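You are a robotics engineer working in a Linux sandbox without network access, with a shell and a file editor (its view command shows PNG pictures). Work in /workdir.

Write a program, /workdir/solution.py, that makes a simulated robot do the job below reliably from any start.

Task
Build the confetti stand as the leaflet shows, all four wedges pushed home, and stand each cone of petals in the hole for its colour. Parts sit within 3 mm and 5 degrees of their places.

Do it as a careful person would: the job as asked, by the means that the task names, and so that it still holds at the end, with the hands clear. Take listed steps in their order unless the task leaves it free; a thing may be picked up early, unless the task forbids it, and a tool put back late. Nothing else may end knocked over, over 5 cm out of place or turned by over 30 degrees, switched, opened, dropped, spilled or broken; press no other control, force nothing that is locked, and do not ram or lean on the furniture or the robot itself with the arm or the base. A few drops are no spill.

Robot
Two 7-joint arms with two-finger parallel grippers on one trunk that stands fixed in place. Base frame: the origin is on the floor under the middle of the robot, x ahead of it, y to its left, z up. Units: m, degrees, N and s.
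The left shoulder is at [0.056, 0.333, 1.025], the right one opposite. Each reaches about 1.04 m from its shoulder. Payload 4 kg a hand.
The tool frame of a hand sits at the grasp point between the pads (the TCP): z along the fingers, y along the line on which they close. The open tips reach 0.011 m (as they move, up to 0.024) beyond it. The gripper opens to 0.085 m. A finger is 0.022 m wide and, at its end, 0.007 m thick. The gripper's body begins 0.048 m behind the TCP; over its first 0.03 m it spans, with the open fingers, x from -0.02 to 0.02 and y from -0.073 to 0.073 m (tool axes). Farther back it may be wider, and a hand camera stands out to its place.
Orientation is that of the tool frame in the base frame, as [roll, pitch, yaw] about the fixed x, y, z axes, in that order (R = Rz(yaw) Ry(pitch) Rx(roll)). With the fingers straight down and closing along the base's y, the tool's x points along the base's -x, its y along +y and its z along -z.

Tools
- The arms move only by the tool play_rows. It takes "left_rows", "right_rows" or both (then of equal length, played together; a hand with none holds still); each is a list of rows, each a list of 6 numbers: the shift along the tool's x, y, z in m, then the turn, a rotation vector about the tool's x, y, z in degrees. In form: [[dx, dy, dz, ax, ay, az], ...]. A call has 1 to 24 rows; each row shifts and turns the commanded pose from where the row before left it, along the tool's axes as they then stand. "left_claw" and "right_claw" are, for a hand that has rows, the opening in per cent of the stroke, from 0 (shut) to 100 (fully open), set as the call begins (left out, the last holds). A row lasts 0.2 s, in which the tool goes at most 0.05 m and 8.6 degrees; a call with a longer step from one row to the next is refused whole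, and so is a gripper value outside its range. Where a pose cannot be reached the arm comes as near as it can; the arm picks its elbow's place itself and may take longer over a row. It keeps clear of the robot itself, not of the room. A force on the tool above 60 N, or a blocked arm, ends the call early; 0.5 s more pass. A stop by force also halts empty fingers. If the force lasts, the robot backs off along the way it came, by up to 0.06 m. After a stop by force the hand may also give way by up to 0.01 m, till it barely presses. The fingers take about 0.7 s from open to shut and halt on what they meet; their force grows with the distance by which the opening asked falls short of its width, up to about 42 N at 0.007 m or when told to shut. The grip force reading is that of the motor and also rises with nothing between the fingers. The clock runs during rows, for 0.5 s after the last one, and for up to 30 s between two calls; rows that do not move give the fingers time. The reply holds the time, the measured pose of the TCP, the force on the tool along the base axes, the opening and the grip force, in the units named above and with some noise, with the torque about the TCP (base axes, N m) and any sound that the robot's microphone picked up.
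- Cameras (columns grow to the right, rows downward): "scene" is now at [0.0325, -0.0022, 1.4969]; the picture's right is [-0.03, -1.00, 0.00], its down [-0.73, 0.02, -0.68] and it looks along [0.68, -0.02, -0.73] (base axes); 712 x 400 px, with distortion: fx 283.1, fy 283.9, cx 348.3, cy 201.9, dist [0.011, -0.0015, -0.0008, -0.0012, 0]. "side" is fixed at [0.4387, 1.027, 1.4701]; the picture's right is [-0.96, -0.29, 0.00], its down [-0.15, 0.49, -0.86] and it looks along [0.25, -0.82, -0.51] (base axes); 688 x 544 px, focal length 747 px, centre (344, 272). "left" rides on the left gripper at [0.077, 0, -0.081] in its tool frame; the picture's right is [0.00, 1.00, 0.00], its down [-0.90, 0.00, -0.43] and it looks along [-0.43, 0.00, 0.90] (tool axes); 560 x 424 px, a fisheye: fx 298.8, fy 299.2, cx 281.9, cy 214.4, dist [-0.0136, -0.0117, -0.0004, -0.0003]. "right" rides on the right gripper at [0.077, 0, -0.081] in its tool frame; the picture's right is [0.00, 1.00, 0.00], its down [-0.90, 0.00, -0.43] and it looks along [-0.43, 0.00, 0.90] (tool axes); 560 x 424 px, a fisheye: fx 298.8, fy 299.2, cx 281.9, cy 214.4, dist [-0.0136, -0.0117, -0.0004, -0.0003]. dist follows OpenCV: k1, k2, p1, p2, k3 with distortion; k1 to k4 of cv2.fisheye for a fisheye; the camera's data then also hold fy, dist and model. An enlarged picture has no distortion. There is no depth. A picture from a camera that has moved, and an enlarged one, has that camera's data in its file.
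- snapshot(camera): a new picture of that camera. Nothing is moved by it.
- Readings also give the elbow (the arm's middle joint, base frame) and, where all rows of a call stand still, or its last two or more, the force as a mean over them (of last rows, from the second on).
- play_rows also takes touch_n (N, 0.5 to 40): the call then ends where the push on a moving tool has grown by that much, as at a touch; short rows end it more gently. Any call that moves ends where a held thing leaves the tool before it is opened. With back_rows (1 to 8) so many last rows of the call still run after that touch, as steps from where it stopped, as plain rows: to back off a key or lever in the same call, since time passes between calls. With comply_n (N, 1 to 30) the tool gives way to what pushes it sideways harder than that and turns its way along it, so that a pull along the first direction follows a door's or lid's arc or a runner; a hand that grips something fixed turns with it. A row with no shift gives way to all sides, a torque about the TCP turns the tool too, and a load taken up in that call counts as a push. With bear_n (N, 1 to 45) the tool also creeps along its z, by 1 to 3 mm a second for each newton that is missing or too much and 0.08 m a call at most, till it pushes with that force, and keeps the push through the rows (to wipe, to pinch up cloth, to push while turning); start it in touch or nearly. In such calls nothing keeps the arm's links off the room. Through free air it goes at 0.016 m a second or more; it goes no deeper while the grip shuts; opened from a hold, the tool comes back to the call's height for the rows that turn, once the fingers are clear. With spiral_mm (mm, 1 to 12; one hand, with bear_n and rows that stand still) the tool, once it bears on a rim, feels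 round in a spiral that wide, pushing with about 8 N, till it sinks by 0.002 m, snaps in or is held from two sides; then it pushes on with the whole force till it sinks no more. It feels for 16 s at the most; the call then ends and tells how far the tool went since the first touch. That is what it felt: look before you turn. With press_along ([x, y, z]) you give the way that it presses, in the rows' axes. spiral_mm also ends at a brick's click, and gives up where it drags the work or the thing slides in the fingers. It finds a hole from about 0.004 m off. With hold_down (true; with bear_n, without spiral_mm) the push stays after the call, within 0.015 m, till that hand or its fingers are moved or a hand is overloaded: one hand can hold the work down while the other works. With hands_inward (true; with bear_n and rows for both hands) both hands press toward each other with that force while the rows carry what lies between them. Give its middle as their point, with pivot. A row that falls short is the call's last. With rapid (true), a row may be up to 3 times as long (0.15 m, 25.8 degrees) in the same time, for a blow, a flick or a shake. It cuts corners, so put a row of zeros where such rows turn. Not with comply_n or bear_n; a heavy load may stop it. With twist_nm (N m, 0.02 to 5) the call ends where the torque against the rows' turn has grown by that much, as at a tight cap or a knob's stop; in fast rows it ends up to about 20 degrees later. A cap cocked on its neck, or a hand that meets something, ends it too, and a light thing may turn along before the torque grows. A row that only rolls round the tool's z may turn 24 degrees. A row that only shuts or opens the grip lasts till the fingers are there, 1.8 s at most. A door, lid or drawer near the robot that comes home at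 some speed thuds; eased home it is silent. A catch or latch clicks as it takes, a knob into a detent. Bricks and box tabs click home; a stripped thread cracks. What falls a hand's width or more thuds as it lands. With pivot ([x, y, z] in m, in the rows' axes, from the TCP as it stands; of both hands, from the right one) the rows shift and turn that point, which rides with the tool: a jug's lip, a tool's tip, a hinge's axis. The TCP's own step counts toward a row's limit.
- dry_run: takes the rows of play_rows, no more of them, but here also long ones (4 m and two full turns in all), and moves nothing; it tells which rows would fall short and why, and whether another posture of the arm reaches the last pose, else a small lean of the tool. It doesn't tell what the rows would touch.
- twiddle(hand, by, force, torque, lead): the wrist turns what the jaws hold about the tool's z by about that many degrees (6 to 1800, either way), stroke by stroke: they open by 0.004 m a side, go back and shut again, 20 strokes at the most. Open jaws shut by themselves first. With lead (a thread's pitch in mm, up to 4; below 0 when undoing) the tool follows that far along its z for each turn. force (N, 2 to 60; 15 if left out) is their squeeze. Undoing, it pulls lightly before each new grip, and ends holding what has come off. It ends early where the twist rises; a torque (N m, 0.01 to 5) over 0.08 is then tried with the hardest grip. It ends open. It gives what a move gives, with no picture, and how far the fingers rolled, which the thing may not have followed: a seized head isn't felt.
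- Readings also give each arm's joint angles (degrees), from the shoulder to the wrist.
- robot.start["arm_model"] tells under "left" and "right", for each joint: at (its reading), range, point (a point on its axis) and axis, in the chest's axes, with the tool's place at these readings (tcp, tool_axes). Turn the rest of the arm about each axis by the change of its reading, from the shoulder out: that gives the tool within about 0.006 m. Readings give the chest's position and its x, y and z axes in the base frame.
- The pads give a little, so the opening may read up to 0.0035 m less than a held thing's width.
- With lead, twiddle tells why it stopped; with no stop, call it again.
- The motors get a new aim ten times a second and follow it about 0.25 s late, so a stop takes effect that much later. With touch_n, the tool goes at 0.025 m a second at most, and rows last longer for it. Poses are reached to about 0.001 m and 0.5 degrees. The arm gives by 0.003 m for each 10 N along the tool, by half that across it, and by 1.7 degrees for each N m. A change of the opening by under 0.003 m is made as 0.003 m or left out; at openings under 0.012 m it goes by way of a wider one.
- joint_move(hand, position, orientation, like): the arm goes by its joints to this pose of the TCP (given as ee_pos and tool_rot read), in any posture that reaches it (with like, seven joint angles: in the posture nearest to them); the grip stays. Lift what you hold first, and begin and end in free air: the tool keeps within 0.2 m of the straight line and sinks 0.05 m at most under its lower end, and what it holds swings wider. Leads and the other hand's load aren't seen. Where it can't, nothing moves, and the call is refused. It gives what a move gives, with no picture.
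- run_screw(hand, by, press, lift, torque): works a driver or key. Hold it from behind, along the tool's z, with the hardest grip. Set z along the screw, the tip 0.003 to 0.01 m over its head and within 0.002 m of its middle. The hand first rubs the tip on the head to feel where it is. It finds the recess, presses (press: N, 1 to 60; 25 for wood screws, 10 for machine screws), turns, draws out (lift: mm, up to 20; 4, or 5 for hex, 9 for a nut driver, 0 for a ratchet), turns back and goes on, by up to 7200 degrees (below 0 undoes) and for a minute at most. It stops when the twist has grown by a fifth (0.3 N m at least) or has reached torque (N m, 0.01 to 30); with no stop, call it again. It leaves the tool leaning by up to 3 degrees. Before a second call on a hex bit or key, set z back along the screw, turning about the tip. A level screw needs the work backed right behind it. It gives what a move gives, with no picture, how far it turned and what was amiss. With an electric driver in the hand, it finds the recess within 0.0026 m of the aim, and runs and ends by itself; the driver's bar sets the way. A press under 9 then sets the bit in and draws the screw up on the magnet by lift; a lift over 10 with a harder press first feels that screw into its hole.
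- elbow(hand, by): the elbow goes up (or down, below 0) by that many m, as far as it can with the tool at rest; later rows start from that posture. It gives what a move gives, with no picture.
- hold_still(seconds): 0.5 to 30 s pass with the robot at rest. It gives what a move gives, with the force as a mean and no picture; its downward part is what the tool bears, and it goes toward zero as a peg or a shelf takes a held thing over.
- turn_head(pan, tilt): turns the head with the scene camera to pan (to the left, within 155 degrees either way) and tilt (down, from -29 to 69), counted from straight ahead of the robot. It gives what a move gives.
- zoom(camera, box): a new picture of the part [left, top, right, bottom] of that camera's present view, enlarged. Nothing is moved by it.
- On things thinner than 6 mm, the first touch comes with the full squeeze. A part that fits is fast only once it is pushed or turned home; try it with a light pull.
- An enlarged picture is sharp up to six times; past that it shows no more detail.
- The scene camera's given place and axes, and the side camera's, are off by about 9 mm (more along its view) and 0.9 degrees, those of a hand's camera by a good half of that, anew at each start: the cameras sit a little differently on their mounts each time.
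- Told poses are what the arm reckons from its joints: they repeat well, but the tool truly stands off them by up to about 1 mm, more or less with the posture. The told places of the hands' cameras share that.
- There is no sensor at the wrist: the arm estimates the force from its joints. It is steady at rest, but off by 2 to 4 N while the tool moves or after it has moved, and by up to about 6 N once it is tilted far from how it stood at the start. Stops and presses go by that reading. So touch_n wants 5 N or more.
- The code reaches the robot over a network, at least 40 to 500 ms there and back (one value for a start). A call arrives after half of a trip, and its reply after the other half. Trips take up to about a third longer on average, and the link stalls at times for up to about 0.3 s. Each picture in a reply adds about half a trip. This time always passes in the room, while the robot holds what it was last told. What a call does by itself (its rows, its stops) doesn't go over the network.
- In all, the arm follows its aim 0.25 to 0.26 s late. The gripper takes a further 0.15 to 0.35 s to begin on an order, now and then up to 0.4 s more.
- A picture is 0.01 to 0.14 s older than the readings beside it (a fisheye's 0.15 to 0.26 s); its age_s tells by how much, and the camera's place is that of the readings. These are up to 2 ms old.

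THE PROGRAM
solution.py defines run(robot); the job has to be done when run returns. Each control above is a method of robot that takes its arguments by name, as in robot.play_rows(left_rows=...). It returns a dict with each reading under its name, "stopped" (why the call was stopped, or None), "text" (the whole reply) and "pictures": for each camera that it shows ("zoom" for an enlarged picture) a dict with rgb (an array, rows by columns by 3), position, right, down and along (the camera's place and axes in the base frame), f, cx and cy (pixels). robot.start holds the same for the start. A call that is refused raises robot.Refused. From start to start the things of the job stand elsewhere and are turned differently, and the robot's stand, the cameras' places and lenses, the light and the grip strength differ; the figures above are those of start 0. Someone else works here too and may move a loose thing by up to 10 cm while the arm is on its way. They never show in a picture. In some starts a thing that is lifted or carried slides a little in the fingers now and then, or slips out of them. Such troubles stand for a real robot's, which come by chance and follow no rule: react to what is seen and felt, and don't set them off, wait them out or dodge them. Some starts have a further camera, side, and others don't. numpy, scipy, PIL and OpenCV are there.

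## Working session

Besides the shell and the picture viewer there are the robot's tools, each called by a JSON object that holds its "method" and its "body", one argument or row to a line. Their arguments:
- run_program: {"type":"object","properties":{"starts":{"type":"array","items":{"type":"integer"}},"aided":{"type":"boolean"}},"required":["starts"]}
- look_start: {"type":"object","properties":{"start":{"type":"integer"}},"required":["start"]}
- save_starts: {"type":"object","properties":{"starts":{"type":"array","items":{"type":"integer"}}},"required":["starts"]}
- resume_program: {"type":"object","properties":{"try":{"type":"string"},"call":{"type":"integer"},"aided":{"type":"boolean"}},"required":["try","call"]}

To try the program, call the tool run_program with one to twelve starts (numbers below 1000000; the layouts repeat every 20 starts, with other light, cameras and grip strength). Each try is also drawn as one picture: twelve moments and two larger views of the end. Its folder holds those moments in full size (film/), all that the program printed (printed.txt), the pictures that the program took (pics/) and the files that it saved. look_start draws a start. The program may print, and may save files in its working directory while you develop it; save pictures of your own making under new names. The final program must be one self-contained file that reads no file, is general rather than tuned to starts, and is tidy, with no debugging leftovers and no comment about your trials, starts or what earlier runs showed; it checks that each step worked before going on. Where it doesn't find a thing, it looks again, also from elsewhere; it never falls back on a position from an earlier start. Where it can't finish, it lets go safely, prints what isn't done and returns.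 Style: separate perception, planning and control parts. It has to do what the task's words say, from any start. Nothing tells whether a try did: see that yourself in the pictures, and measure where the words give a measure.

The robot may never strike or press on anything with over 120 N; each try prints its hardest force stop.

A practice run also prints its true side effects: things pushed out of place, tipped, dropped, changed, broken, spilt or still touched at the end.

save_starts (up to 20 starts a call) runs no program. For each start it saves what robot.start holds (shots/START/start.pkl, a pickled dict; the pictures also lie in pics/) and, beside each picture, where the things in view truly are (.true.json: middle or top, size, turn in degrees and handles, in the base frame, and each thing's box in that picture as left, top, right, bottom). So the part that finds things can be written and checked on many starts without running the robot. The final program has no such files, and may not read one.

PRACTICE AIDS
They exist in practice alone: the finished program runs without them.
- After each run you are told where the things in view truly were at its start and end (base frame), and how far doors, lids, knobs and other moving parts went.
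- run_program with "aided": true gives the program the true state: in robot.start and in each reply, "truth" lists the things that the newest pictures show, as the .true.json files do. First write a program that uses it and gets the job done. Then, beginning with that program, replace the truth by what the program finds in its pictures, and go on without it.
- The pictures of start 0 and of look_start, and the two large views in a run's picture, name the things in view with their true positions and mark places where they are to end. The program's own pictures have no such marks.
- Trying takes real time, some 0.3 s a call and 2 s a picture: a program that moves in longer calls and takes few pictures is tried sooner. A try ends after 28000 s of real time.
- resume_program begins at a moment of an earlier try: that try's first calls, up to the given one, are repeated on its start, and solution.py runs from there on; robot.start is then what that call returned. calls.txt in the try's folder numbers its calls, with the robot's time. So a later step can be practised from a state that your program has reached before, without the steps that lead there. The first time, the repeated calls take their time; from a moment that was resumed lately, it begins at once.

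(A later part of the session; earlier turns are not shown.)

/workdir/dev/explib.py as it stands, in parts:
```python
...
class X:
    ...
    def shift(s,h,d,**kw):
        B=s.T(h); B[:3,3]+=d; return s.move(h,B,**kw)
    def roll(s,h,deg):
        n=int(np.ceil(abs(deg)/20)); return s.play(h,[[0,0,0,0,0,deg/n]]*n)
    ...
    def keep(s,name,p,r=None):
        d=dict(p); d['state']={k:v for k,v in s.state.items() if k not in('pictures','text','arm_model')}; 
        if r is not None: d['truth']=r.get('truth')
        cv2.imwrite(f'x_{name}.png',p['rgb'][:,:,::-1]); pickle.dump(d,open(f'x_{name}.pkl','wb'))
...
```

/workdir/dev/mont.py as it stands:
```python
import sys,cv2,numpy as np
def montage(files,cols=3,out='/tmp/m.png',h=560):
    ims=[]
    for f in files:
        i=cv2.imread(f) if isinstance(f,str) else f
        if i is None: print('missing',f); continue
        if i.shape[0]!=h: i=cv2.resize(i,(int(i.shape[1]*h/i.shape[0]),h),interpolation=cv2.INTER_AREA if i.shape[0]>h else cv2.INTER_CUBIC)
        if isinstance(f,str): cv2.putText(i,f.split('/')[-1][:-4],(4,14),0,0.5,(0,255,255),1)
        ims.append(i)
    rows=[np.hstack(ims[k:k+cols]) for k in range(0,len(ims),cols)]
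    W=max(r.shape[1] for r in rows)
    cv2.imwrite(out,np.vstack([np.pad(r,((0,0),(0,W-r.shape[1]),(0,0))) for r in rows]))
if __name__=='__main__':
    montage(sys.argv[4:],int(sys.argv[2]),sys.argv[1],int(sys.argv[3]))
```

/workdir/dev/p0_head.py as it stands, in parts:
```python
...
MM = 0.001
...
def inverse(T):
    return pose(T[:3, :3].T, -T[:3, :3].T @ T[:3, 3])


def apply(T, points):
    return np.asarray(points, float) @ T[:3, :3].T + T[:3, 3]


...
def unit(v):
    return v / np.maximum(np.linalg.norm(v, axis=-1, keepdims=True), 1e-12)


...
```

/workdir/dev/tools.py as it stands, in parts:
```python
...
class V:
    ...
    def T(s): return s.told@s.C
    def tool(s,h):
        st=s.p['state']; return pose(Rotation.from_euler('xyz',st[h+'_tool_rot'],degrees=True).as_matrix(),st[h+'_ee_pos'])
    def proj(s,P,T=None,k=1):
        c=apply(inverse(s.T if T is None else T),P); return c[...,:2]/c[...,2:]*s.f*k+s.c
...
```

View /tmp/a.png

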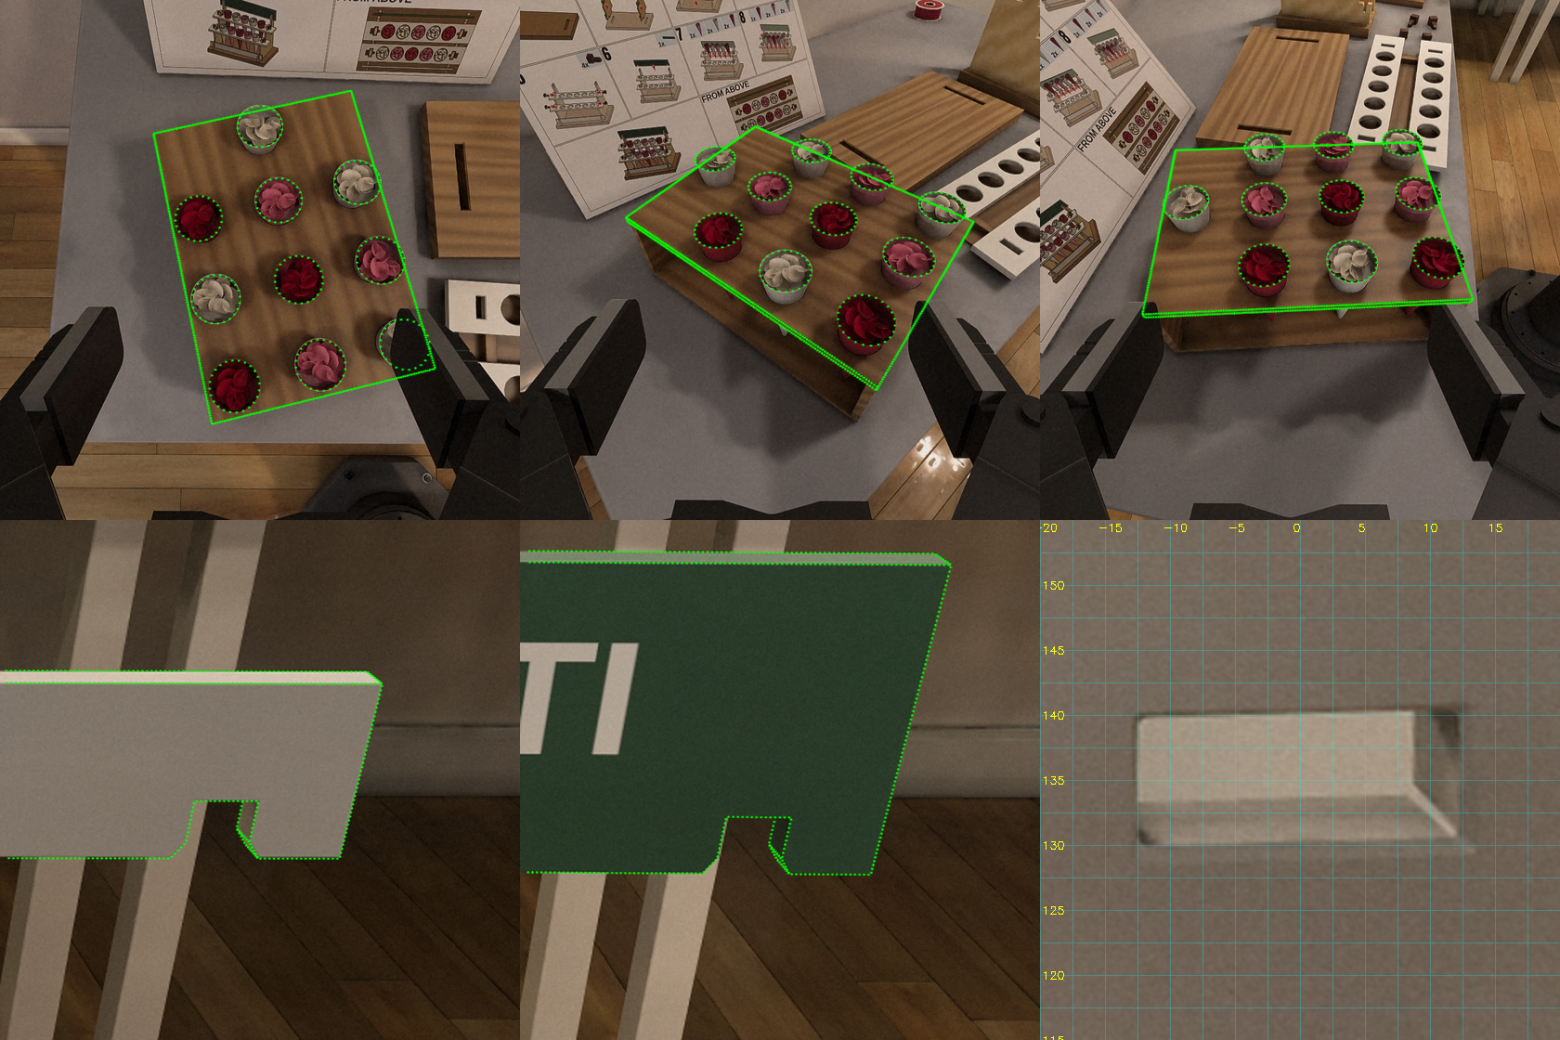

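```bash
cd /workdir/dev; cat > p1_solids.py <<'E'


# ======================================================================================
# Models of the things
# ======================================================================================

class Plate:
    """A flat outline with holes (mm), drawn out between two levels along the third of the named axes."""

    def __init__(self, outline, levels, axes="xyz", holes=()):
        self.loops = [self._wound(outline, 1)] + [self._wound(hole, -1) for hole in holes]
        self.levels = np.array(levels) * MM
        self.frame = np.eye(3)[["xyz".index(axis) for axis in axes]]
        self.starts = np.vstack(self.loops)
        self.runs = np.vstack([np.roll(loop, -1, 0) - loop for loop in self.loops])
        self.corners = np.vstack([np.c_[self.loops[0], np.full(len(self.loops[0]), level)]
                                  for level in self.levels]) @ self.frame

    @staticmethod
    def _wound(points, sense):
        loop = np.array(points, float) * MM
        area = np.sum(loop[:, 0] * np.roll(loop[:, 1], -1) - loop[:, 1] * np.roll(loop[:, 0], -1))
        return loop if area * sense > 0 else loop[::-1]

    def edges(self):
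        """Yields each edge as its two ends and the normals of its two faces."""
        for loop in self.loops:
            ahead = np.roll(loop, -1, 0)
            runs = unit(ahead - loop)
            walls = np.c_[runs[:, 1], -runs[:, 0], np.zeros(len(loop))]
            for i in range(len(loop)):
                for level, cap in zip(self.levels, (-1.0, 1.0)):
                    yield np.array([[*loop[i], level], [*ahead[i], level], walls[i], [0, 0, cap]]) @ self.frame
                if walls[i] @ walls[i - 1] < 0.9:
                    yield np.array([[*loop[i], self.levels[0]], [*loop[i], self.levels[1]],
                                    walls[i], walls[i - 1]]) @ self.frame

    def hides(self, points, eye):
        """Whether the plate lies between each point and the eye."""
        points, eye = points @ self.frame.T, self.frame @ eye
        rays = eye - points
        depth = np.where(np.abs(rays[:, 2:]) < 1e-9, 1e-9, rays[:, 2:])
        cuts = np.clip(np.sort((self.levels - points[:, 2:]) / depth, axis=1), 0, 1)
        near = points[:, :2] + cuts[:, :1] * rays[:, :2]
        far = points[:, :2] + cuts[:, 1:] * rays[:, :2]
        close = (cuts[:, 1] > cuts[:, 0]) & np.all(np.maximum(near, far) >= self.starts.min(0), 1) \
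            & np.all(np.minimum(near, far) <= self.starts.max(0), 1)
        offset = self.starts - near[close, None]
        run = (far - near)[close, None] + 1e-9
        det = run[..., 0] * self.runs[:, 1] - run[..., 1] * self.runs[:, 0] + 1e-30
        on_ray = (offset[..., 0] * self.runs[:, 1] - offset[..., 1] * self.runs[:, 0]) / det
        on_edge = (offset[..., 0] * run[..., 1] - offset[..., 1] * run[..., 0]) / det
        crossed = (on_edge >= 0) & (on_edge < 1) & (on_ray > 0)
        hidden = np.zeros(len(points), bool)
        hidden[close] = (crossed & (on_ray < 1)).any(1) | (crossed.sum(1) % 2 == 1)
        return hidden


class Hull:
    """The convex body around some points (mm)."""

    def __init__(self, points):
        self.corners = np.array(points, float) * MM
        self.hull = ConvexHull(self.corners)
        self.planes = np.unique(self.hull.equations.round(9), axis=0)

    def edges(self):
        normals = self.hull.equations[:, :3]
        for i, neighbours in enumerate(self.hull.neighbors):
            for k, j in enumerate(neighbours):
                if j > i and normals[i] @ normals[j] < 0.999:
                    yield np.vstack([self.corners[np.delete(self.hull.simplices[i], k)], normals[i], normals[j]])

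    def hides(self, points, eye):
        outside = points @ self.planes[:, :3].T + self.planes[:, 3]
        rate = (eye - points) @ self.planes[:, :3].T + 1e-15
        cut = -outside / rate
        enters = np.where(rate < 0, cut, 0).max(1)
        leaves = np.where(rate > 0, cut, 1).min(1)
        return np.maximum(enters, 0) < np.minimum(leaves, 1)


class Shape:
    """A rigid body: solids with points along their edges to see it by, and blocks to keep clear of.

    A block is (x range, y range, z range, radius of its upright edges) in mm; left out, each solid gives one.
    """

    def __init__(self, solids, blocks=None, spacing=1.5, keep=None):
        self.solids = solids
        every = np.vstack([solid.corners for solid in solids])
        self.corners = np.array(list(itertools.product(*zip(every.min(0), every.max(0)))))
        self.middle = self.corners.mean(0)
        self.radius = np.linalg.norm(self.corners[0] - self.middle)
        samples = []
        for start, end, face_a, face_b in itertools.chain(*(solid.edges() for solid in solids)):
            count = max(1, round(np.linalg.norm(end - start) / (spacing * MM)))
            samples += [[start + (end - start) * (i + 0.5) / count, unit(end - start), face_a, face_b]
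                        for i in range(count)]
        samples = np.array(samples)
        if keep is not None:
            samples = samples[keep(*samples[:, 0].T / MM)]
        samples = samples[np.argsort(np.arange(len(samples)) * 0.618034 % 1)]  # any leading share is spread evenly
        self.points, self.tangents, self.face_a, self.face_b = samples.transpose(1, 0, 2)
        self.spacing = spacing * MM
        blocks = blocks or [(*zip(solid.corners.min(0) / MM, solid.corners.max(0) / MM), 0) for solid in solids]
        spans = np.array([block[:3] for block in blocks], float) * MM
        self.block_middles, self.block_halves = spans.mean(2), (spans[..., 1] - spans[..., 0]) / 2
        self.block_rounding = np.array([block[3] for block in blocks]) * MM

    def hides(self, T, points, eye):
        """Whether the body, standing at T, lies between each point and the eye."""
        local = inverse(T)
        points, eye = apply(local, points), apply(local, eye)
        rays = unit(points - eye)
        near = np.linalg.norm(np.cross(rays, self.middle - eye), axis=1) < self.radius
        hidden = np.zeros(len(points), bool)
        if near.any():
            hidden[near] = np.any([solid.hides(points[near], eye) for solid in self.solids], axis=0)
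        return hidden

    def skin(self):
        """Points spread over the body, for keeping it clear of others while it is carried."""
        return self.points[:max(40, int(len(self.points) * self.spacing / 0.012))]


class Thing:
    """A body somewhere in the room."""

    def __init__(self, name, shape, T):
        self.name, self.shape, self.T = name, shape, T

    @property
    def middle(self):
        return apply(self.T, self.shape.middle)

    @property
    def corners(self):
        return apply(self.T, self.shape.corners)


def box(x, y, z):
    return Hull(list(itertools.product(x, y, z)))


def rectangle(u, v, half_u, half_v):
    return [(u - half_u, v - half_v), (u + half_u, v - half_v), (u + half_u, v + half_v), (u - half_u, v + half_v)]


def circle(u, v, radius, count=32):
    angles = np.arange(count) * 2 * np.pi / count
    return list(zip(u + radius * np.cos(angles), v + radius * np.sin(angles)))


def bevelled(u, half, start, end, bevel, at_start):
    """A notch (bevelled where it starts) or a tab (bevelled where it ends) on an edge that runs along u."""
    way = np.sign(end - start)
    if at_start:
        flank = [(half + bevel[0], start), (half, start + way * bevel[1]), (half, end)]
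    else:
        flank = [(half, start), (half, end - way * bevel[1]), (half - bevel[0], end)]
    return [(u - du, v) for du, v in flank] + [(u + du, v) for du, v in flank[::-1]]


# The kit, in mm. The stand's frame sits on top of the base: x to the back, y along the shelves.
TABLE = 0.74
SPAN = 135                                           # from the middle to each side
TIERS = {"lower": (-34, 86), "upper": (31, 126)}     # a tab's x and the shoulder under it
SHELF_THICKNESS, TAB_HEIGHT, TENON_DEPTH = 9, 29, 14
RAIL_NOTCH, SIGN_NOTCH = (-78, 20), (78, 169.4)      # x and floor of the notches in a side
NOTCH_DEPTH, BOARD_NOTCH_DEPTH = 16, 10
HOLES = [96, 48, 0, -48, -96]                        # along a shelf, from left to right as the robot sees it
CONE_PROUD = 24.5                                    # a cone's rim over the board that holds it
TRAY_SPOTS = [(72 * i - 108, 72 * j) for i in range(3) for j in (1, 0, -1)] + [(108, 0)]


def make_side():
    (low_x, low_z), (up_x, up_z) = TIERS["lower"], TIERS["upper"]
    outline = [(-90, 0), (-90, 36), *bevelled(RAIL_NOTCH[0], 3, 36, RAIL_NOTCH[1], (2, 3), True), (-66, 36),
               (-66, low_z), *bevelled(low_x, 12, low_z, low_z + TAB_HEIGHT, (3, 3), False), (-0.8, low_z),
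               (-0.8, up_z), *bevelled(up_x, 12, up_z, up_z + TAB_HEIGHT, (3, 3), False), (66.2, up_z),
               (66.2, 185), *bevelled(SIGN_NOTCH[0], 3, 185, SIGN_NOTCH[1], (2, 3), True), (90, 185),
               (90, 0), *bevelled(0, 40, 0, -TENON_DEPTH, (2, 2), False)[::-1]]
    holes = [rectangle(x, z + 13.7, 4.5, 5) for x, z in TIERS.values()]
    steps = [((-90, 90), 36), ((-66, 90), low_z), ((-1, 90), up_z), ((66, 90), 185),
             *(((x - 12, x + 12), z + TAB_HEIGHT) for x, z in TIERS.values())]
    return Shape([Plate(outline, (-4.5, 4.5), "xzy", holes)], [(x, (-4.5, 4.5), (0, top), 0) for x, top in steps])


def make_board(height):
    notches = [point for y in (-SPAN, SPAN) for point in bevelled(y, 5, 0, BOARD_NOTCH_DEPTH, (2, 3), True)]
    return Shape([Plate([(-155, 0), *notches, (155, 0), (155, height), (-155, height)], (-2.5, 2.5), "yzx")])


BASE = Shape([Plate(rectangle(0, 0, 95, 170), (-22, 0), holes=[rectangle(0, y, 41, 5.4) for y in (-SPAN, SPAN)])])
SIDE = make_side()
RAIL, SIGN = make_board(30), make_board(52)
SHELF = Shape([Plate(rectangle(0, 0, 28, 170), (-SHELF_THICKNESS, 0),
                     holes=[circle(0, y, 16.5) for y in HOLES] + [rectangle(0, y, 12.7, 5.2) for y in (-SPAN, SPAN)])])
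WEDGE = Shape([box((-8, 8), (-12, 0), (0, 15)),
               Hull([(x * sign, y, z) for x, y, top in ((4, 0, 8), (4, 14, 7.5), (2.5, 18, 5.5))
                     for sign in (-1, 1) for z in (0, top)])], spacing=0.5)
CONE = Shape([Hull([(*point, 0) for point in circle(0, 0, 20.8)] + [(*point, -110) for point in circle(0, 0, 1.5)])],
             [((-r, r), (-r, r), z, r) for r, z in ((21, (-12, 0)), (19, (-40, -12)), (14, (-110, -40)))],
             spacing=1.4, keep=lambda x, y, z: z > -105)
RACK = Shape([box((-95, 95), (-50, 50), (0, 20))])
HOLDER = Shape([box((-40, 40), (-165, 165), (0, 14))])
CARRIER = Shape([box((-65, 65), (-150, 150), (0, 6)), *(box((-65, 65), (y - 6, y + 6), (6, 14)) for y in (-120, 120))])
TRAY = Shape([Plate(rectangle(0, 0, 138, 100.5), (86, 92)), box((-138, -132), (-100.5, 100.5), (0, 86)),
              box((132, 138), (-100.5, 100.5), (0, 86)), box((-138, 138), (-100.5, 100.5), (0, 5))],
             [((-138, 138), (-100.5, 100.5), (0, 92), 0)])

# How the kit is laid out: each carrier, its usual heading, and the parts on it with their places.
KIT = {
    "carrier": (CARRIER, 0, [("shelf", SHELF, shift(x * MM, 0, 0.023)) for x in (-43, 43)]),
    "base": (BASE, 0, []),
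    "rack": (RACK, 0, [("side", SIDE, shift(0, y * MM, 0.020)) for y in (30, -30)]),
    "holder": (HOLDER, -90, [("rail", RAIL, shift(-0.025, 0, 0.006)), ("sign", SIGN, shift(0.025, 0, 0.006))]),
    "tray": (TRAY, 0, [("cone", CONE, shift(x * MM, y * MM, (92 + CONE_PROUD) * MM)) for x, y in TRAY_SPOTS]),
}


def hand_spheres(gap):
    """The gripper at that opening as spheres (x, y, z, radius) in the tool frame."""
    half = gap / MM / 2
    knuckle = np.array([half + 7.5, -77.5 + np.sqrt(57.5 ** 2 - (half - 5.7) ** 2)])
    tip = knuckle[1] + 44.5
    swing = np.arctan2(knuckle[1] + 77.5, knuckle[0] - 13.2) - np.arctan2(44, 37) - 0.12
    crank = np.array([30.6 + 31.7 * np.cos(swing), -83.5 + 31.7 * np.sin(swing)])
    heel = knuckle + (18, -6.5)
    links = [((half + 3.5, tip - 3.5), (half + 3.5, tip - 34), 3.5, (-7.5, 0, 7.5)),
             ((half + 8, tip - 13), (half + 8, tip - 36), 4, (-5, 5)),
             ((half + 10, tip - 40), heel, 7, (-7, 7)),
             (knuckle, (13.2, -77.5), 6.5, (-13, 0, 13)),
             (heel, crank, 7, (-7, 7)),
             (crank, (30.6, -83.5), 8, (-7, 7))]
    spheres = [(x, side * y, z, radius) for start, end, radius, across in links for x in across for side in (-1, 1)
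               for y, z in np.linspace(start, end, 1 + round(np.hypot(*np.subtract(end, start)) / (1.3 * radius)))]
    spheres += [(0, y, -68, 20) for y in (-20, 0, 20)] + [(0, 0, z, 44) for z in range(-108, -310, -25)]
    spheres += [(-44, y, z, 18) for y in (-6, 6) for z in (-90, -106)] + [(52, 0, -105, 12)]
    spheres += [(82, y, -97, 22) for y in (-8, 8)] + [(55, y, -149, 25) for y in (-25, 0, 25)]
    return np.array(spheres) * MM
E
cat > t_hand.py <<'E'
from tools import *
D='/workdir/runs/005_start0/x_'
cal=pickle.load(open('cal004.pkl','rb')); ims=[]
for n,g in(('grip_side',0.085),('grip_face9',0.009),('grip_face56',0.056),('grip_face85',0.085)):
    v=V(D+n+'.pkl',cal['l']); S=hand_spheres(g); P=apply(v.tool('right'),S[:,:3]); im=cv2.convertScaleAbs(v.rgb[:,:,::-1],alpha=2.0)
    m=np.zeros(im.shape[:2],np.uint8)
    for p,r,z in zip(v.proj(P),S[:,3],(P-v.T[:3,3])@v.T[:3,2]): cv2.circle(m,tuple(np.round(p).astype(int)),int(round(r*v.f/z)),255,-1)
    cv2.drawContours(im,cv2.findContours(m,cv2.RETR_LIST,cv2.CHAIN_APPROX_NONE)[0],-1,(0,255,0),1); ims.append(im)
print(len(S)); montage(ims,4,'/tmp/a.png',480)
E
python3 t_hand.py
```

```text
190
```

```bash
cd /workdir; ls; ls dev; ls runs; cat dev/p0_head.py; cat dev/p1_solids.py
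```

```text
dev
pics
runs
shots
solution.py
start0
cal004.pkl
e1.py
e2.py
e3.py
e4.py
e5.py
explib.py
ik1.py
kin.py
m1.py
m2.py
m3.py
m4.py
m5.py
m6.py
m7.py
mk.sh
mont.py
p0_head.py
p1_solids.py
reach.py
t_hand.py
tools.py
002_start0
003_start1
004_start0
005_start0
006_start0
007_start0
008_start0
"""Builds the confetti stand from its leaflet and fills it with the cones of petals.

The file has five parts: geometry, models of the things, perception, planning and control,
followed by the steps of the job. Lengths are in metres unless a name or a comment says mm.
"""
import itertools

import cv2
import numpy as np
from scipy.optimize import least_squares
from scipy.spatial import ConvexHull
from scipy.spatial.transform import Rotation

MM = 0.001


# ======================================================================================
# Geometry
# ======================================================================================

def pose(rotation=None, position=(0, 0, 0)):
    T = np.eye(4)
    if rotation is not None:
        T[:3, :3] = rotation
    T[:3, 3] = position
    return T


def shift(x=0.0, y=0.0, z=0.0):
    return pose(None, (x, y, z))


def rot(vector):
    return cv2.Rodrigues(np.asarray(vector, float))[0]


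def rotvec(rotation):
    return Rotation.from_matrix(rotation).as_rotvec()


def rot_x(degrees):
    return rot([np.radians(degrees), 0, 0])


def rot_y(degrees):
    return rot([0, np.radians(degrees), 0])


def rot_z(degrees):
    return rot([0, 0, np.radians(degrees)])


def inverse(T):
    return pose(T[:3, :3].T, -T[:3, :3].T @ T[:3, 3])


def apply(T, points):
    return np.asarray(points, float) @ T[:3, :3].T + T[:3, 3]


def nudge(six):
    """The pose made of a shift and a rotation vector."""
    return pose(rot(six[3:]), six[:3])


def flat(x, y, z, yaw):
    return pose(rot_z(yaw), (x, y, z))


def yaw_of(T):
    return np.degrees(np.arctan2(T[1, 0], T[0, 0]))


def wrap(degrees):
    return (degrees + 180) % 360 - 180


def unit(v):
    return v / np.maximum(np.linalg.norm(v, axis=-1, keepdims=True), 1e-12)


def apart(A, B):
    """Distance and angle (degrees) between two poses."""
    return np.linalg.norm(A[:3, 3] - B[:3, 3]), np.degrees(np.linalg.norm(rotvec(A[:3, :3].T @ B[:3, :3])))


def blend(A, B, share):
    turn = rotvec(A[:3, :3].T @ B[:3, :3])
    return pose(A[:3, :3] @ rot(turn * share), A[:3, 3] + (B[:3, 3] - A[:3, 3]) * share)


def pointing(yaw, lean, roll=0.0):
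    """Tool orientation: fingers down, leaning toward the heading yaw, camera on the upper side."""
    return rot_z(yaw) @ rot_y(-lean) @ np.diag([1.0, -1.0, -1.0]) @ rot_z(roll)



# ======================================================================================
# Models of the things
# ======================================================================================

class Plate:
    """A flat outline with holes (mm), drawn out between two levels along the third of the named axes."""

    def __init__(self, outline, levels, axes="xyz", holes=()):
        self.loops = [self._wound(outline, 1)] + [self._wound(hole, -1) for hole in holes]
        self.levels = np.array(levels) * MM
        self.frame = np.eye(3)[["xyz".index(axis) for axis in axes]]
        self.starts = np.vstack(self.loops)
        self.runs = np.vstack([np.roll(loop, -1, 0) - loop for loop in self.loops])
        self.corners = np.vstack([np.c_[self.loops[0], np.full(len(self.loops[0]), level)]
                                  for level in self.levels]) @ self.frame

    @staticmethod
    def _wound(points, sense):
        loop = np.array(points, float) * MM
        area = np.sum(loop[:, 0] * np.roll(loop[:, 1], -1) - loop[:, 1] * np.roll(loop[:, 0], -1))
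        return loop if area * sense > 0 else loop[::-1]

    def edges(self):
        """Yields each edge as its two ends and the normals of its two faces."""
        for loop in self.loops:
            ahead = np.roll(loop, -1, 0)
            runs = unit(ahead - loop)
            walls = np.c_[runs[:, 1], -runs[:, 0], np.zeros(len(loop))]
            for i in range(len(loop)):
                for level, cap in zip(self.levels, (-1.0, 1.0)):
                    yield np.array([[*loop[i], level], [*ahead[i], level], walls[i], [0, 0, cap]]) @ self.frame
                if walls[i] @ walls[i - 1] < 0.9:
                    yield np.array([[*loop[i], self.levels[0]], [*loop[i], self.levels[1]],
                                    walls[i], walls[i - 1]]) @ self.frame

    def hides(self, points, eye):
        """Whether the plate lies between each point and the eye."""
        points, eye = points @ self.frame.T, self.frame @ eye
        rays = eye - points
        depth = np.where(np.abs(rays[:, 2:]) < 1e-9, 1e-9, rays[:, 2:])
        cuts = np.clip(np.sort((self.levels - points[:, 2:]) / depth, axis=1), 0, 1)
        near = points[:, :2] + cuts[:, :1] * rays[:, :2]
        far = points[:, :2] + cuts[:, 1:] * rays[:, :2]
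        close = (cuts[:, 1] > cuts[:, 0]) & np.all(np.maximum(near, far) >= self.starts.min(0), 1) \
            & np.all(np.minimum(near, far) <= self.starts.max(0), 1)
        offset = self.starts - near[close, None]
        run = (far - near)[close, None] + 1e-9
        det = run[..., 0] * self.runs[:, 1] - run[..., 1] * self.runs[:, 0] + 1e-30
        on_ray = (offset[..., 0] * self.runs[:, 1] - offset[..., 1] * self.runs[:, 0]) / det
        on_edge = (offset[..., 0] * run[..., 1] - offset[..., 1] * run[..., 0]) / det
        crossed = (on_edge >= 0) & (on_edge < 1) & (on_ray > 0)
        hidden = np.zeros(len(points), bool)
        hidden[close] = (crossed & (on_ray < 1)).any(1) | (crossed.sum(1) % 2 == 1)
        return hidden


class Hull:
    """The convex body around some points (mm)."""

    def __init__(self, points):
        self.corners = np.array(points, float) * MM
        self.hull = ConvexHull(self.corners)
        self.planes = np.unique(self.hull.equations.round(9), axis=0)

    def edges(self):
        normals = self.hull.equations[:, :3]
        for i, neighbours in enumerate(self.hull.neighbors):
            for k, j in enumerate(neighbours):
                if j > i and normals[i] @ normals[j] < 0.999:
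                    yield np.vstack([self.corners[np.delete(self.hull.simplices[i], k)], normals[i], normals[j]])

    def hides(self, points, eye):
        outside = points @ self.planes[:, :3].T + self.planes[:, 3]
        rate = (eye - points) @ self.planes[:, :3].T + 1e-15
        cut = -outside / rate
        enters = np.where(rate < 0, cut, 0).max(1)
        leaves = np.where(rate > 0, cut, 1).min(1)
        return np.maximum(enters, 0) < np.minimum(leaves, 1)


class Shape:
    """A rigid body: solids with points along their edges to see it by, and blocks to keep clear of.

    A block is (x range, y range, z range, radius of its upright edges) in mm; left out, each solid gives one.
    """

    def __init__(self, solids, blocks=None, spacing=1.5, keep=None):
        self.solids = solids
        every = np.vstack([solid.corners for solid in solids])
        self.corners = np.array(list(itertools.product(*zip(every.min(0), every.max(0)))))
        self.middle = self.corners.mean(0)
        self.radius = np.linalg.norm(self.corners[0] - self.middle)
        samples = []
        for start, end, face_a, face_b in itertools.chain(*(solid.edges() for solid in solids)):
            count = max(1, round(np.linalg.norm(end - start) / (spacing * MM)))
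            samples += [[start + (end - start) * (i + 0.5) / count, unit(end - start), face_a, face_b]
                        for i in range(count)]
        samples = np.array(samples)
        if keep is not None:
            samples = samples[keep(*samples[:, 0].T / MM)]
        samples = samples[np.argsort(np.arange(len(samples)) * 0.618034 % 1)]  # any leading share is spread evenly
        self.points, self.tangents, self.face_a, self.face_b = samples.transpose(1, 0, 2)
        self.spacing = spacing * MM
        blocks = blocks or [(*zip(solid.corners.min(0) / MM, solid.corners.max(0) / MM), 0) for solid in solids]
        spans = np.array([block[:3] for block in blocks], float) * MM
        self.block_middles, self.block_halves = spans.mean(2), (spans[..., 1] - spans[..., 0]) / 2
        self.block_rounding = np.array([block[3] for block in blocks]) * MM

    def hides(self, T, points, eye):
        """Whether the body, standing at T, lies between each point and the eye."""
        local = inverse(T)
        points, eye = apply(local, points), apply(local, eye)
        rays = unit(points - eye)
        near = np.linalg.norm(np.cross(rays, self.middle - eye), axis=1) < self.radius
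        hidden = np.zeros(len(points), bool)
        if near.any():
            hidden[near] = np.any([solid.hides(points[near], eye) for solid in self.solids], axis=0)
        return hidden

    def skin(self):
        """Points spread over the body, for keeping it clear of others while it is carried."""
        return self.points[:max(40, int(len(self.points) * self.spacing / 0.012))]


class Thing:
    """A body somewhere in the room."""

    def __init__(self, name, shape, T):
        self.name, self.shape, self.T = name, shape, T

    @property
    def middle(self):
        return apply(self.T, self.shape.middle)

    @property
    def corners(self):
        return apply(self.T, self.shape.corners)


def box(x, y, z):
    return Hull(list(itertools.product(x, y, z)))


def rectangle(u, v, half_u, half_v):
    return [(u - half_u, v - half_v), (u + half_u, v - half_v), (u + half_u, v + half_v), (u - half_u, v + half_v)]


def circle(u, v, radius, count=32):
    angles = np.arange(count) * 2 * np.pi / count
    return list(zip(u + radius * np.cos(angles), v + radius * np.sin(angles)))


def bevelled(u, half, start, end, bevel, at_start):
    """A notch (bevelled where it starts) or a tab (bevelled where it ends) on an edge that runs along u."""
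    way = np.sign(end - start)
    if at_start:
        flank = [(half + bevel[0], start), (half, start + way * bevel[1]), (half, end)]
    else:
        flank = [(half, start), (half, end - way * bevel[1]), (half - bevel[0], end)]
    return [(u - du, v) for du, v in flank] + [(u + du, v) for du, v in flank[::-1]]


# The kit, in mm. The stand's frame sits on top of the base: x to the back, y along the shelves.
TABLE = 0.74
SPAN = 135                                           # from the middle to each side
TIERS = {"lower": (-34, 86), "upper": (31, 126)}     # a tab's x and the shoulder under it
SHELF_THICKNESS, TAB_HEIGHT, TENON_DEPTH = 9, 29, 14
RAIL_NOTCH, SIGN_NOTCH = (-78, 20), (78, 169.4)      # x and floor of the notches in a side
NOTCH_DEPTH, BOARD_NOTCH_DEPTH = 16, 10
HOLES = [96, 48, 0, -48, -96]                        # along a shelf, from left to right as the robot sees it
CONE_PROUD = 24.5                                    # a cone's rim over the board that holds it
TRAY_SPOTS = [(72 * i - 108, 72 * j) for i in range(3) for j in (1, 0, -1)] + [(108, 0)]


def make_side():
    (low_x, low_z), (up_x, up_z) = TIERS["lower"], TIERS["upper"]
    outline = [(-90, 0), (-90, 36), *bevelled(RAIL_NOTCH[0], 3, 36, RAIL_NOTCH[1], (2, 3), True), (-66, 36),
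               (-66, low_z), *bevelled(low_x, 12, low_z, low_z + TAB_HEIGHT, (3, 3), False), (-0.8, low_z),
               (-0.8, up_z), *bevelled(up_x, 12, up_z, up_z + TAB_HEIGHT, (3, 3), False), (66.2, up_z),
               (66.2, 185), *bevelled(SIGN_NOTCH[0], 3, 185, SIGN_NOTCH[1], (2, 3), True), (90, 185),
               (90, 0), *bevelled(0, 40, 0, -TENON_DEPTH, (2, 2), False)[::-1]]
    holes = [rectangle(x, z + 13.7, 4.5, 5) for x, z in TIERS.values()]
    steps = [((-90, 90), 36), ((-66, 90), low_z), ((-1, 90), up_z), ((66, 90), 185),
             *(((x - 12, x + 12), z + TAB_HEIGHT) for x, z in TIERS.values())]
    return Shape([Plate(outline, (-4.5, 4.5), "xzy", holes)], [(x, (-4.5, 4.5), (0, top), 0) for x, top in steps])


def make_board(height):
    notches = [point for y in (-SPAN, SPAN) for point in bevelled(y, 5, 0, BOARD_NOTCH_DEPTH, (2, 3), True)]
    return Shape([Plate([(-155, 0), *notches, (155, 0), (155, height), (-155, height)], (-2.5, 2.5), "yzx")])


BASE = Shape([Plate(rectangle(0, 0, 95, 170), (-22, 0), holes=[rectangle(0, y, 41, 5.4) for y in (-SPAN, SPAN)])])
SIDE = make_side()
RAIL, SIGN = make_board(30), make_board(52)
SHELF = Shape([Plate(rectangle(0, 0, 28, 170), (-SHELF_THICKNESS, 0),
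                     holes=[circle(0, y, 16.5) for y in HOLES] + [rectangle(0, y, 12.7, 5.2) for y in (-SPAN, SPAN)])])
WEDGE = Shape([box((-8, 8), (-12, 0), (0, 15)),
               Hull([(x * sign, y, z) for x, y, top in ((4, 0, 8), (4, 14, 7.5), (2.5, 18, 5.5))
                     for sign in (-1, 1) for z in (0, top)])], spacing=0.5)
CONE = Shape([Hull([(*point, 0) for point in circle(0, 0, 20.8)] + [(*point, -110) for point in circle(0, 0, 1.5)])],
             [((-r, r), (-r, r), z, r) for r, z in ((21, (-12, 0)), (19, (-40, -12)), (14, (-110, -40)))],
             spacing=1.4, keep=lambda x, y, z: z > -105)
RACK = Shape([box((-95, 95), (-50, 50), (0, 20))])
HOLDER = Shape([box((-40, 40), (-165, 165), (0, 14))])
CARRIER = Shape([box((-65, 65), (-150, 150), (0, 6)), *(box((-65, 65), (y - 6, y + 6), (6, 14)) for y in (-120, 120))])
TRAY = Shape([Plate(rectangle(0, 0, 138, 100.5), (86, 92)), box((-138, -132), (-100.5, 100.5), (0, 86)),
              box((132, 138), (-100.5, 100.5), (0, 86)), box((-138, 138), (-100.5, 100.5), (0, 5))],
             [((-138, 138), (-100.5, 100.5), (0, 92), 0)])

# How the kit is laid out: each carrier, its usual heading, and the parts on it with their places.
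KIT = {
    "carrier": (CARRIER, 0, [("shelf", SHELF, shift(x * MM, 0, 0.023)) for x in (-43, 43)]),
    "base": (BASE, 0, []),
    "rack": (RACK, 0, [("side", SIDE, shift(0, y * MM, 0.020)) for y in (30, -30)]),
    "holder": (HOLDER, -90, [("rail", RAIL, shift(-0.025, 0, 0.006)), ("sign", SIGN, shift(0.025, 0, 0.006))]),
    "tray": (TRAY, 0, [("cone", CONE, shift(x * MM, y * MM, (92 + CONE_PROUD) * MM)) for x, y in TRAY_SPOTS]),
}


def hand_spheres(gap):
    """The gripper at that opening as spheres (x, y, z, radius) in the tool frame."""
    half = gap / MM / 2
    knuckle = np.array([half + 7.5, -77.5 + np.sqrt(57.5 ** 2 - (half - 5.7) ** 2)])
    tip = knuckle[1] + 44.5
    swing = np.arctan2(knuckle[1] + 77.5, knuckle[0] - 13.2) - np.arctan2(44, 37) - 0.12
    crank = np.array([30.6 + 31.7 * np.cos(swing), -83.5 + 31.7 * np.sin(swing)])
    heel = knuckle + (18, -6.5)
    links = [((half + 3.5, tip - 3.5), (half + 3.5, tip - 34), 3.5, (-7.5, 0, 7.5)),
             ((half + 8, tip - 13), (half + 8, tip - 36), 4, (-5, 5)),
             ((half + 10, tip - 40), heel, 7, (-7, 7)),
             (knuckle, (13.2, -77.5), 6.5, (-13, 0, 13)),
             (heel, crank, 7, (-7, 7)),
             (crank, (30.6, -83.5), 8, (-7, 7))]
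    spheres = [(x, side * y, z, radius) for start, end, radius, across in links for x in across for side in (-1, 1)
               for y, z in np.linspace(start, end, 1 + round(np.hypot(*np.subtract(end, start)) / (1.3 * radius)))]
    spheres += [(0, y, -68, 20) for y in (-20, 0, 20)] + [(0, 0, z, 44) for z in range(-108, -310, -25)]
    spheres += [(-44, y, z, 18) for y in (-6, 6) for z in (-90, -106)] + [(52, 0, -105, 12)]
    spheres += [(82, y, -97, 22) for y in (-8, 8)] + [(55, y, -149, 25) for y in (-25, 0, 25)]
    return np.array(spheres) * MM
```

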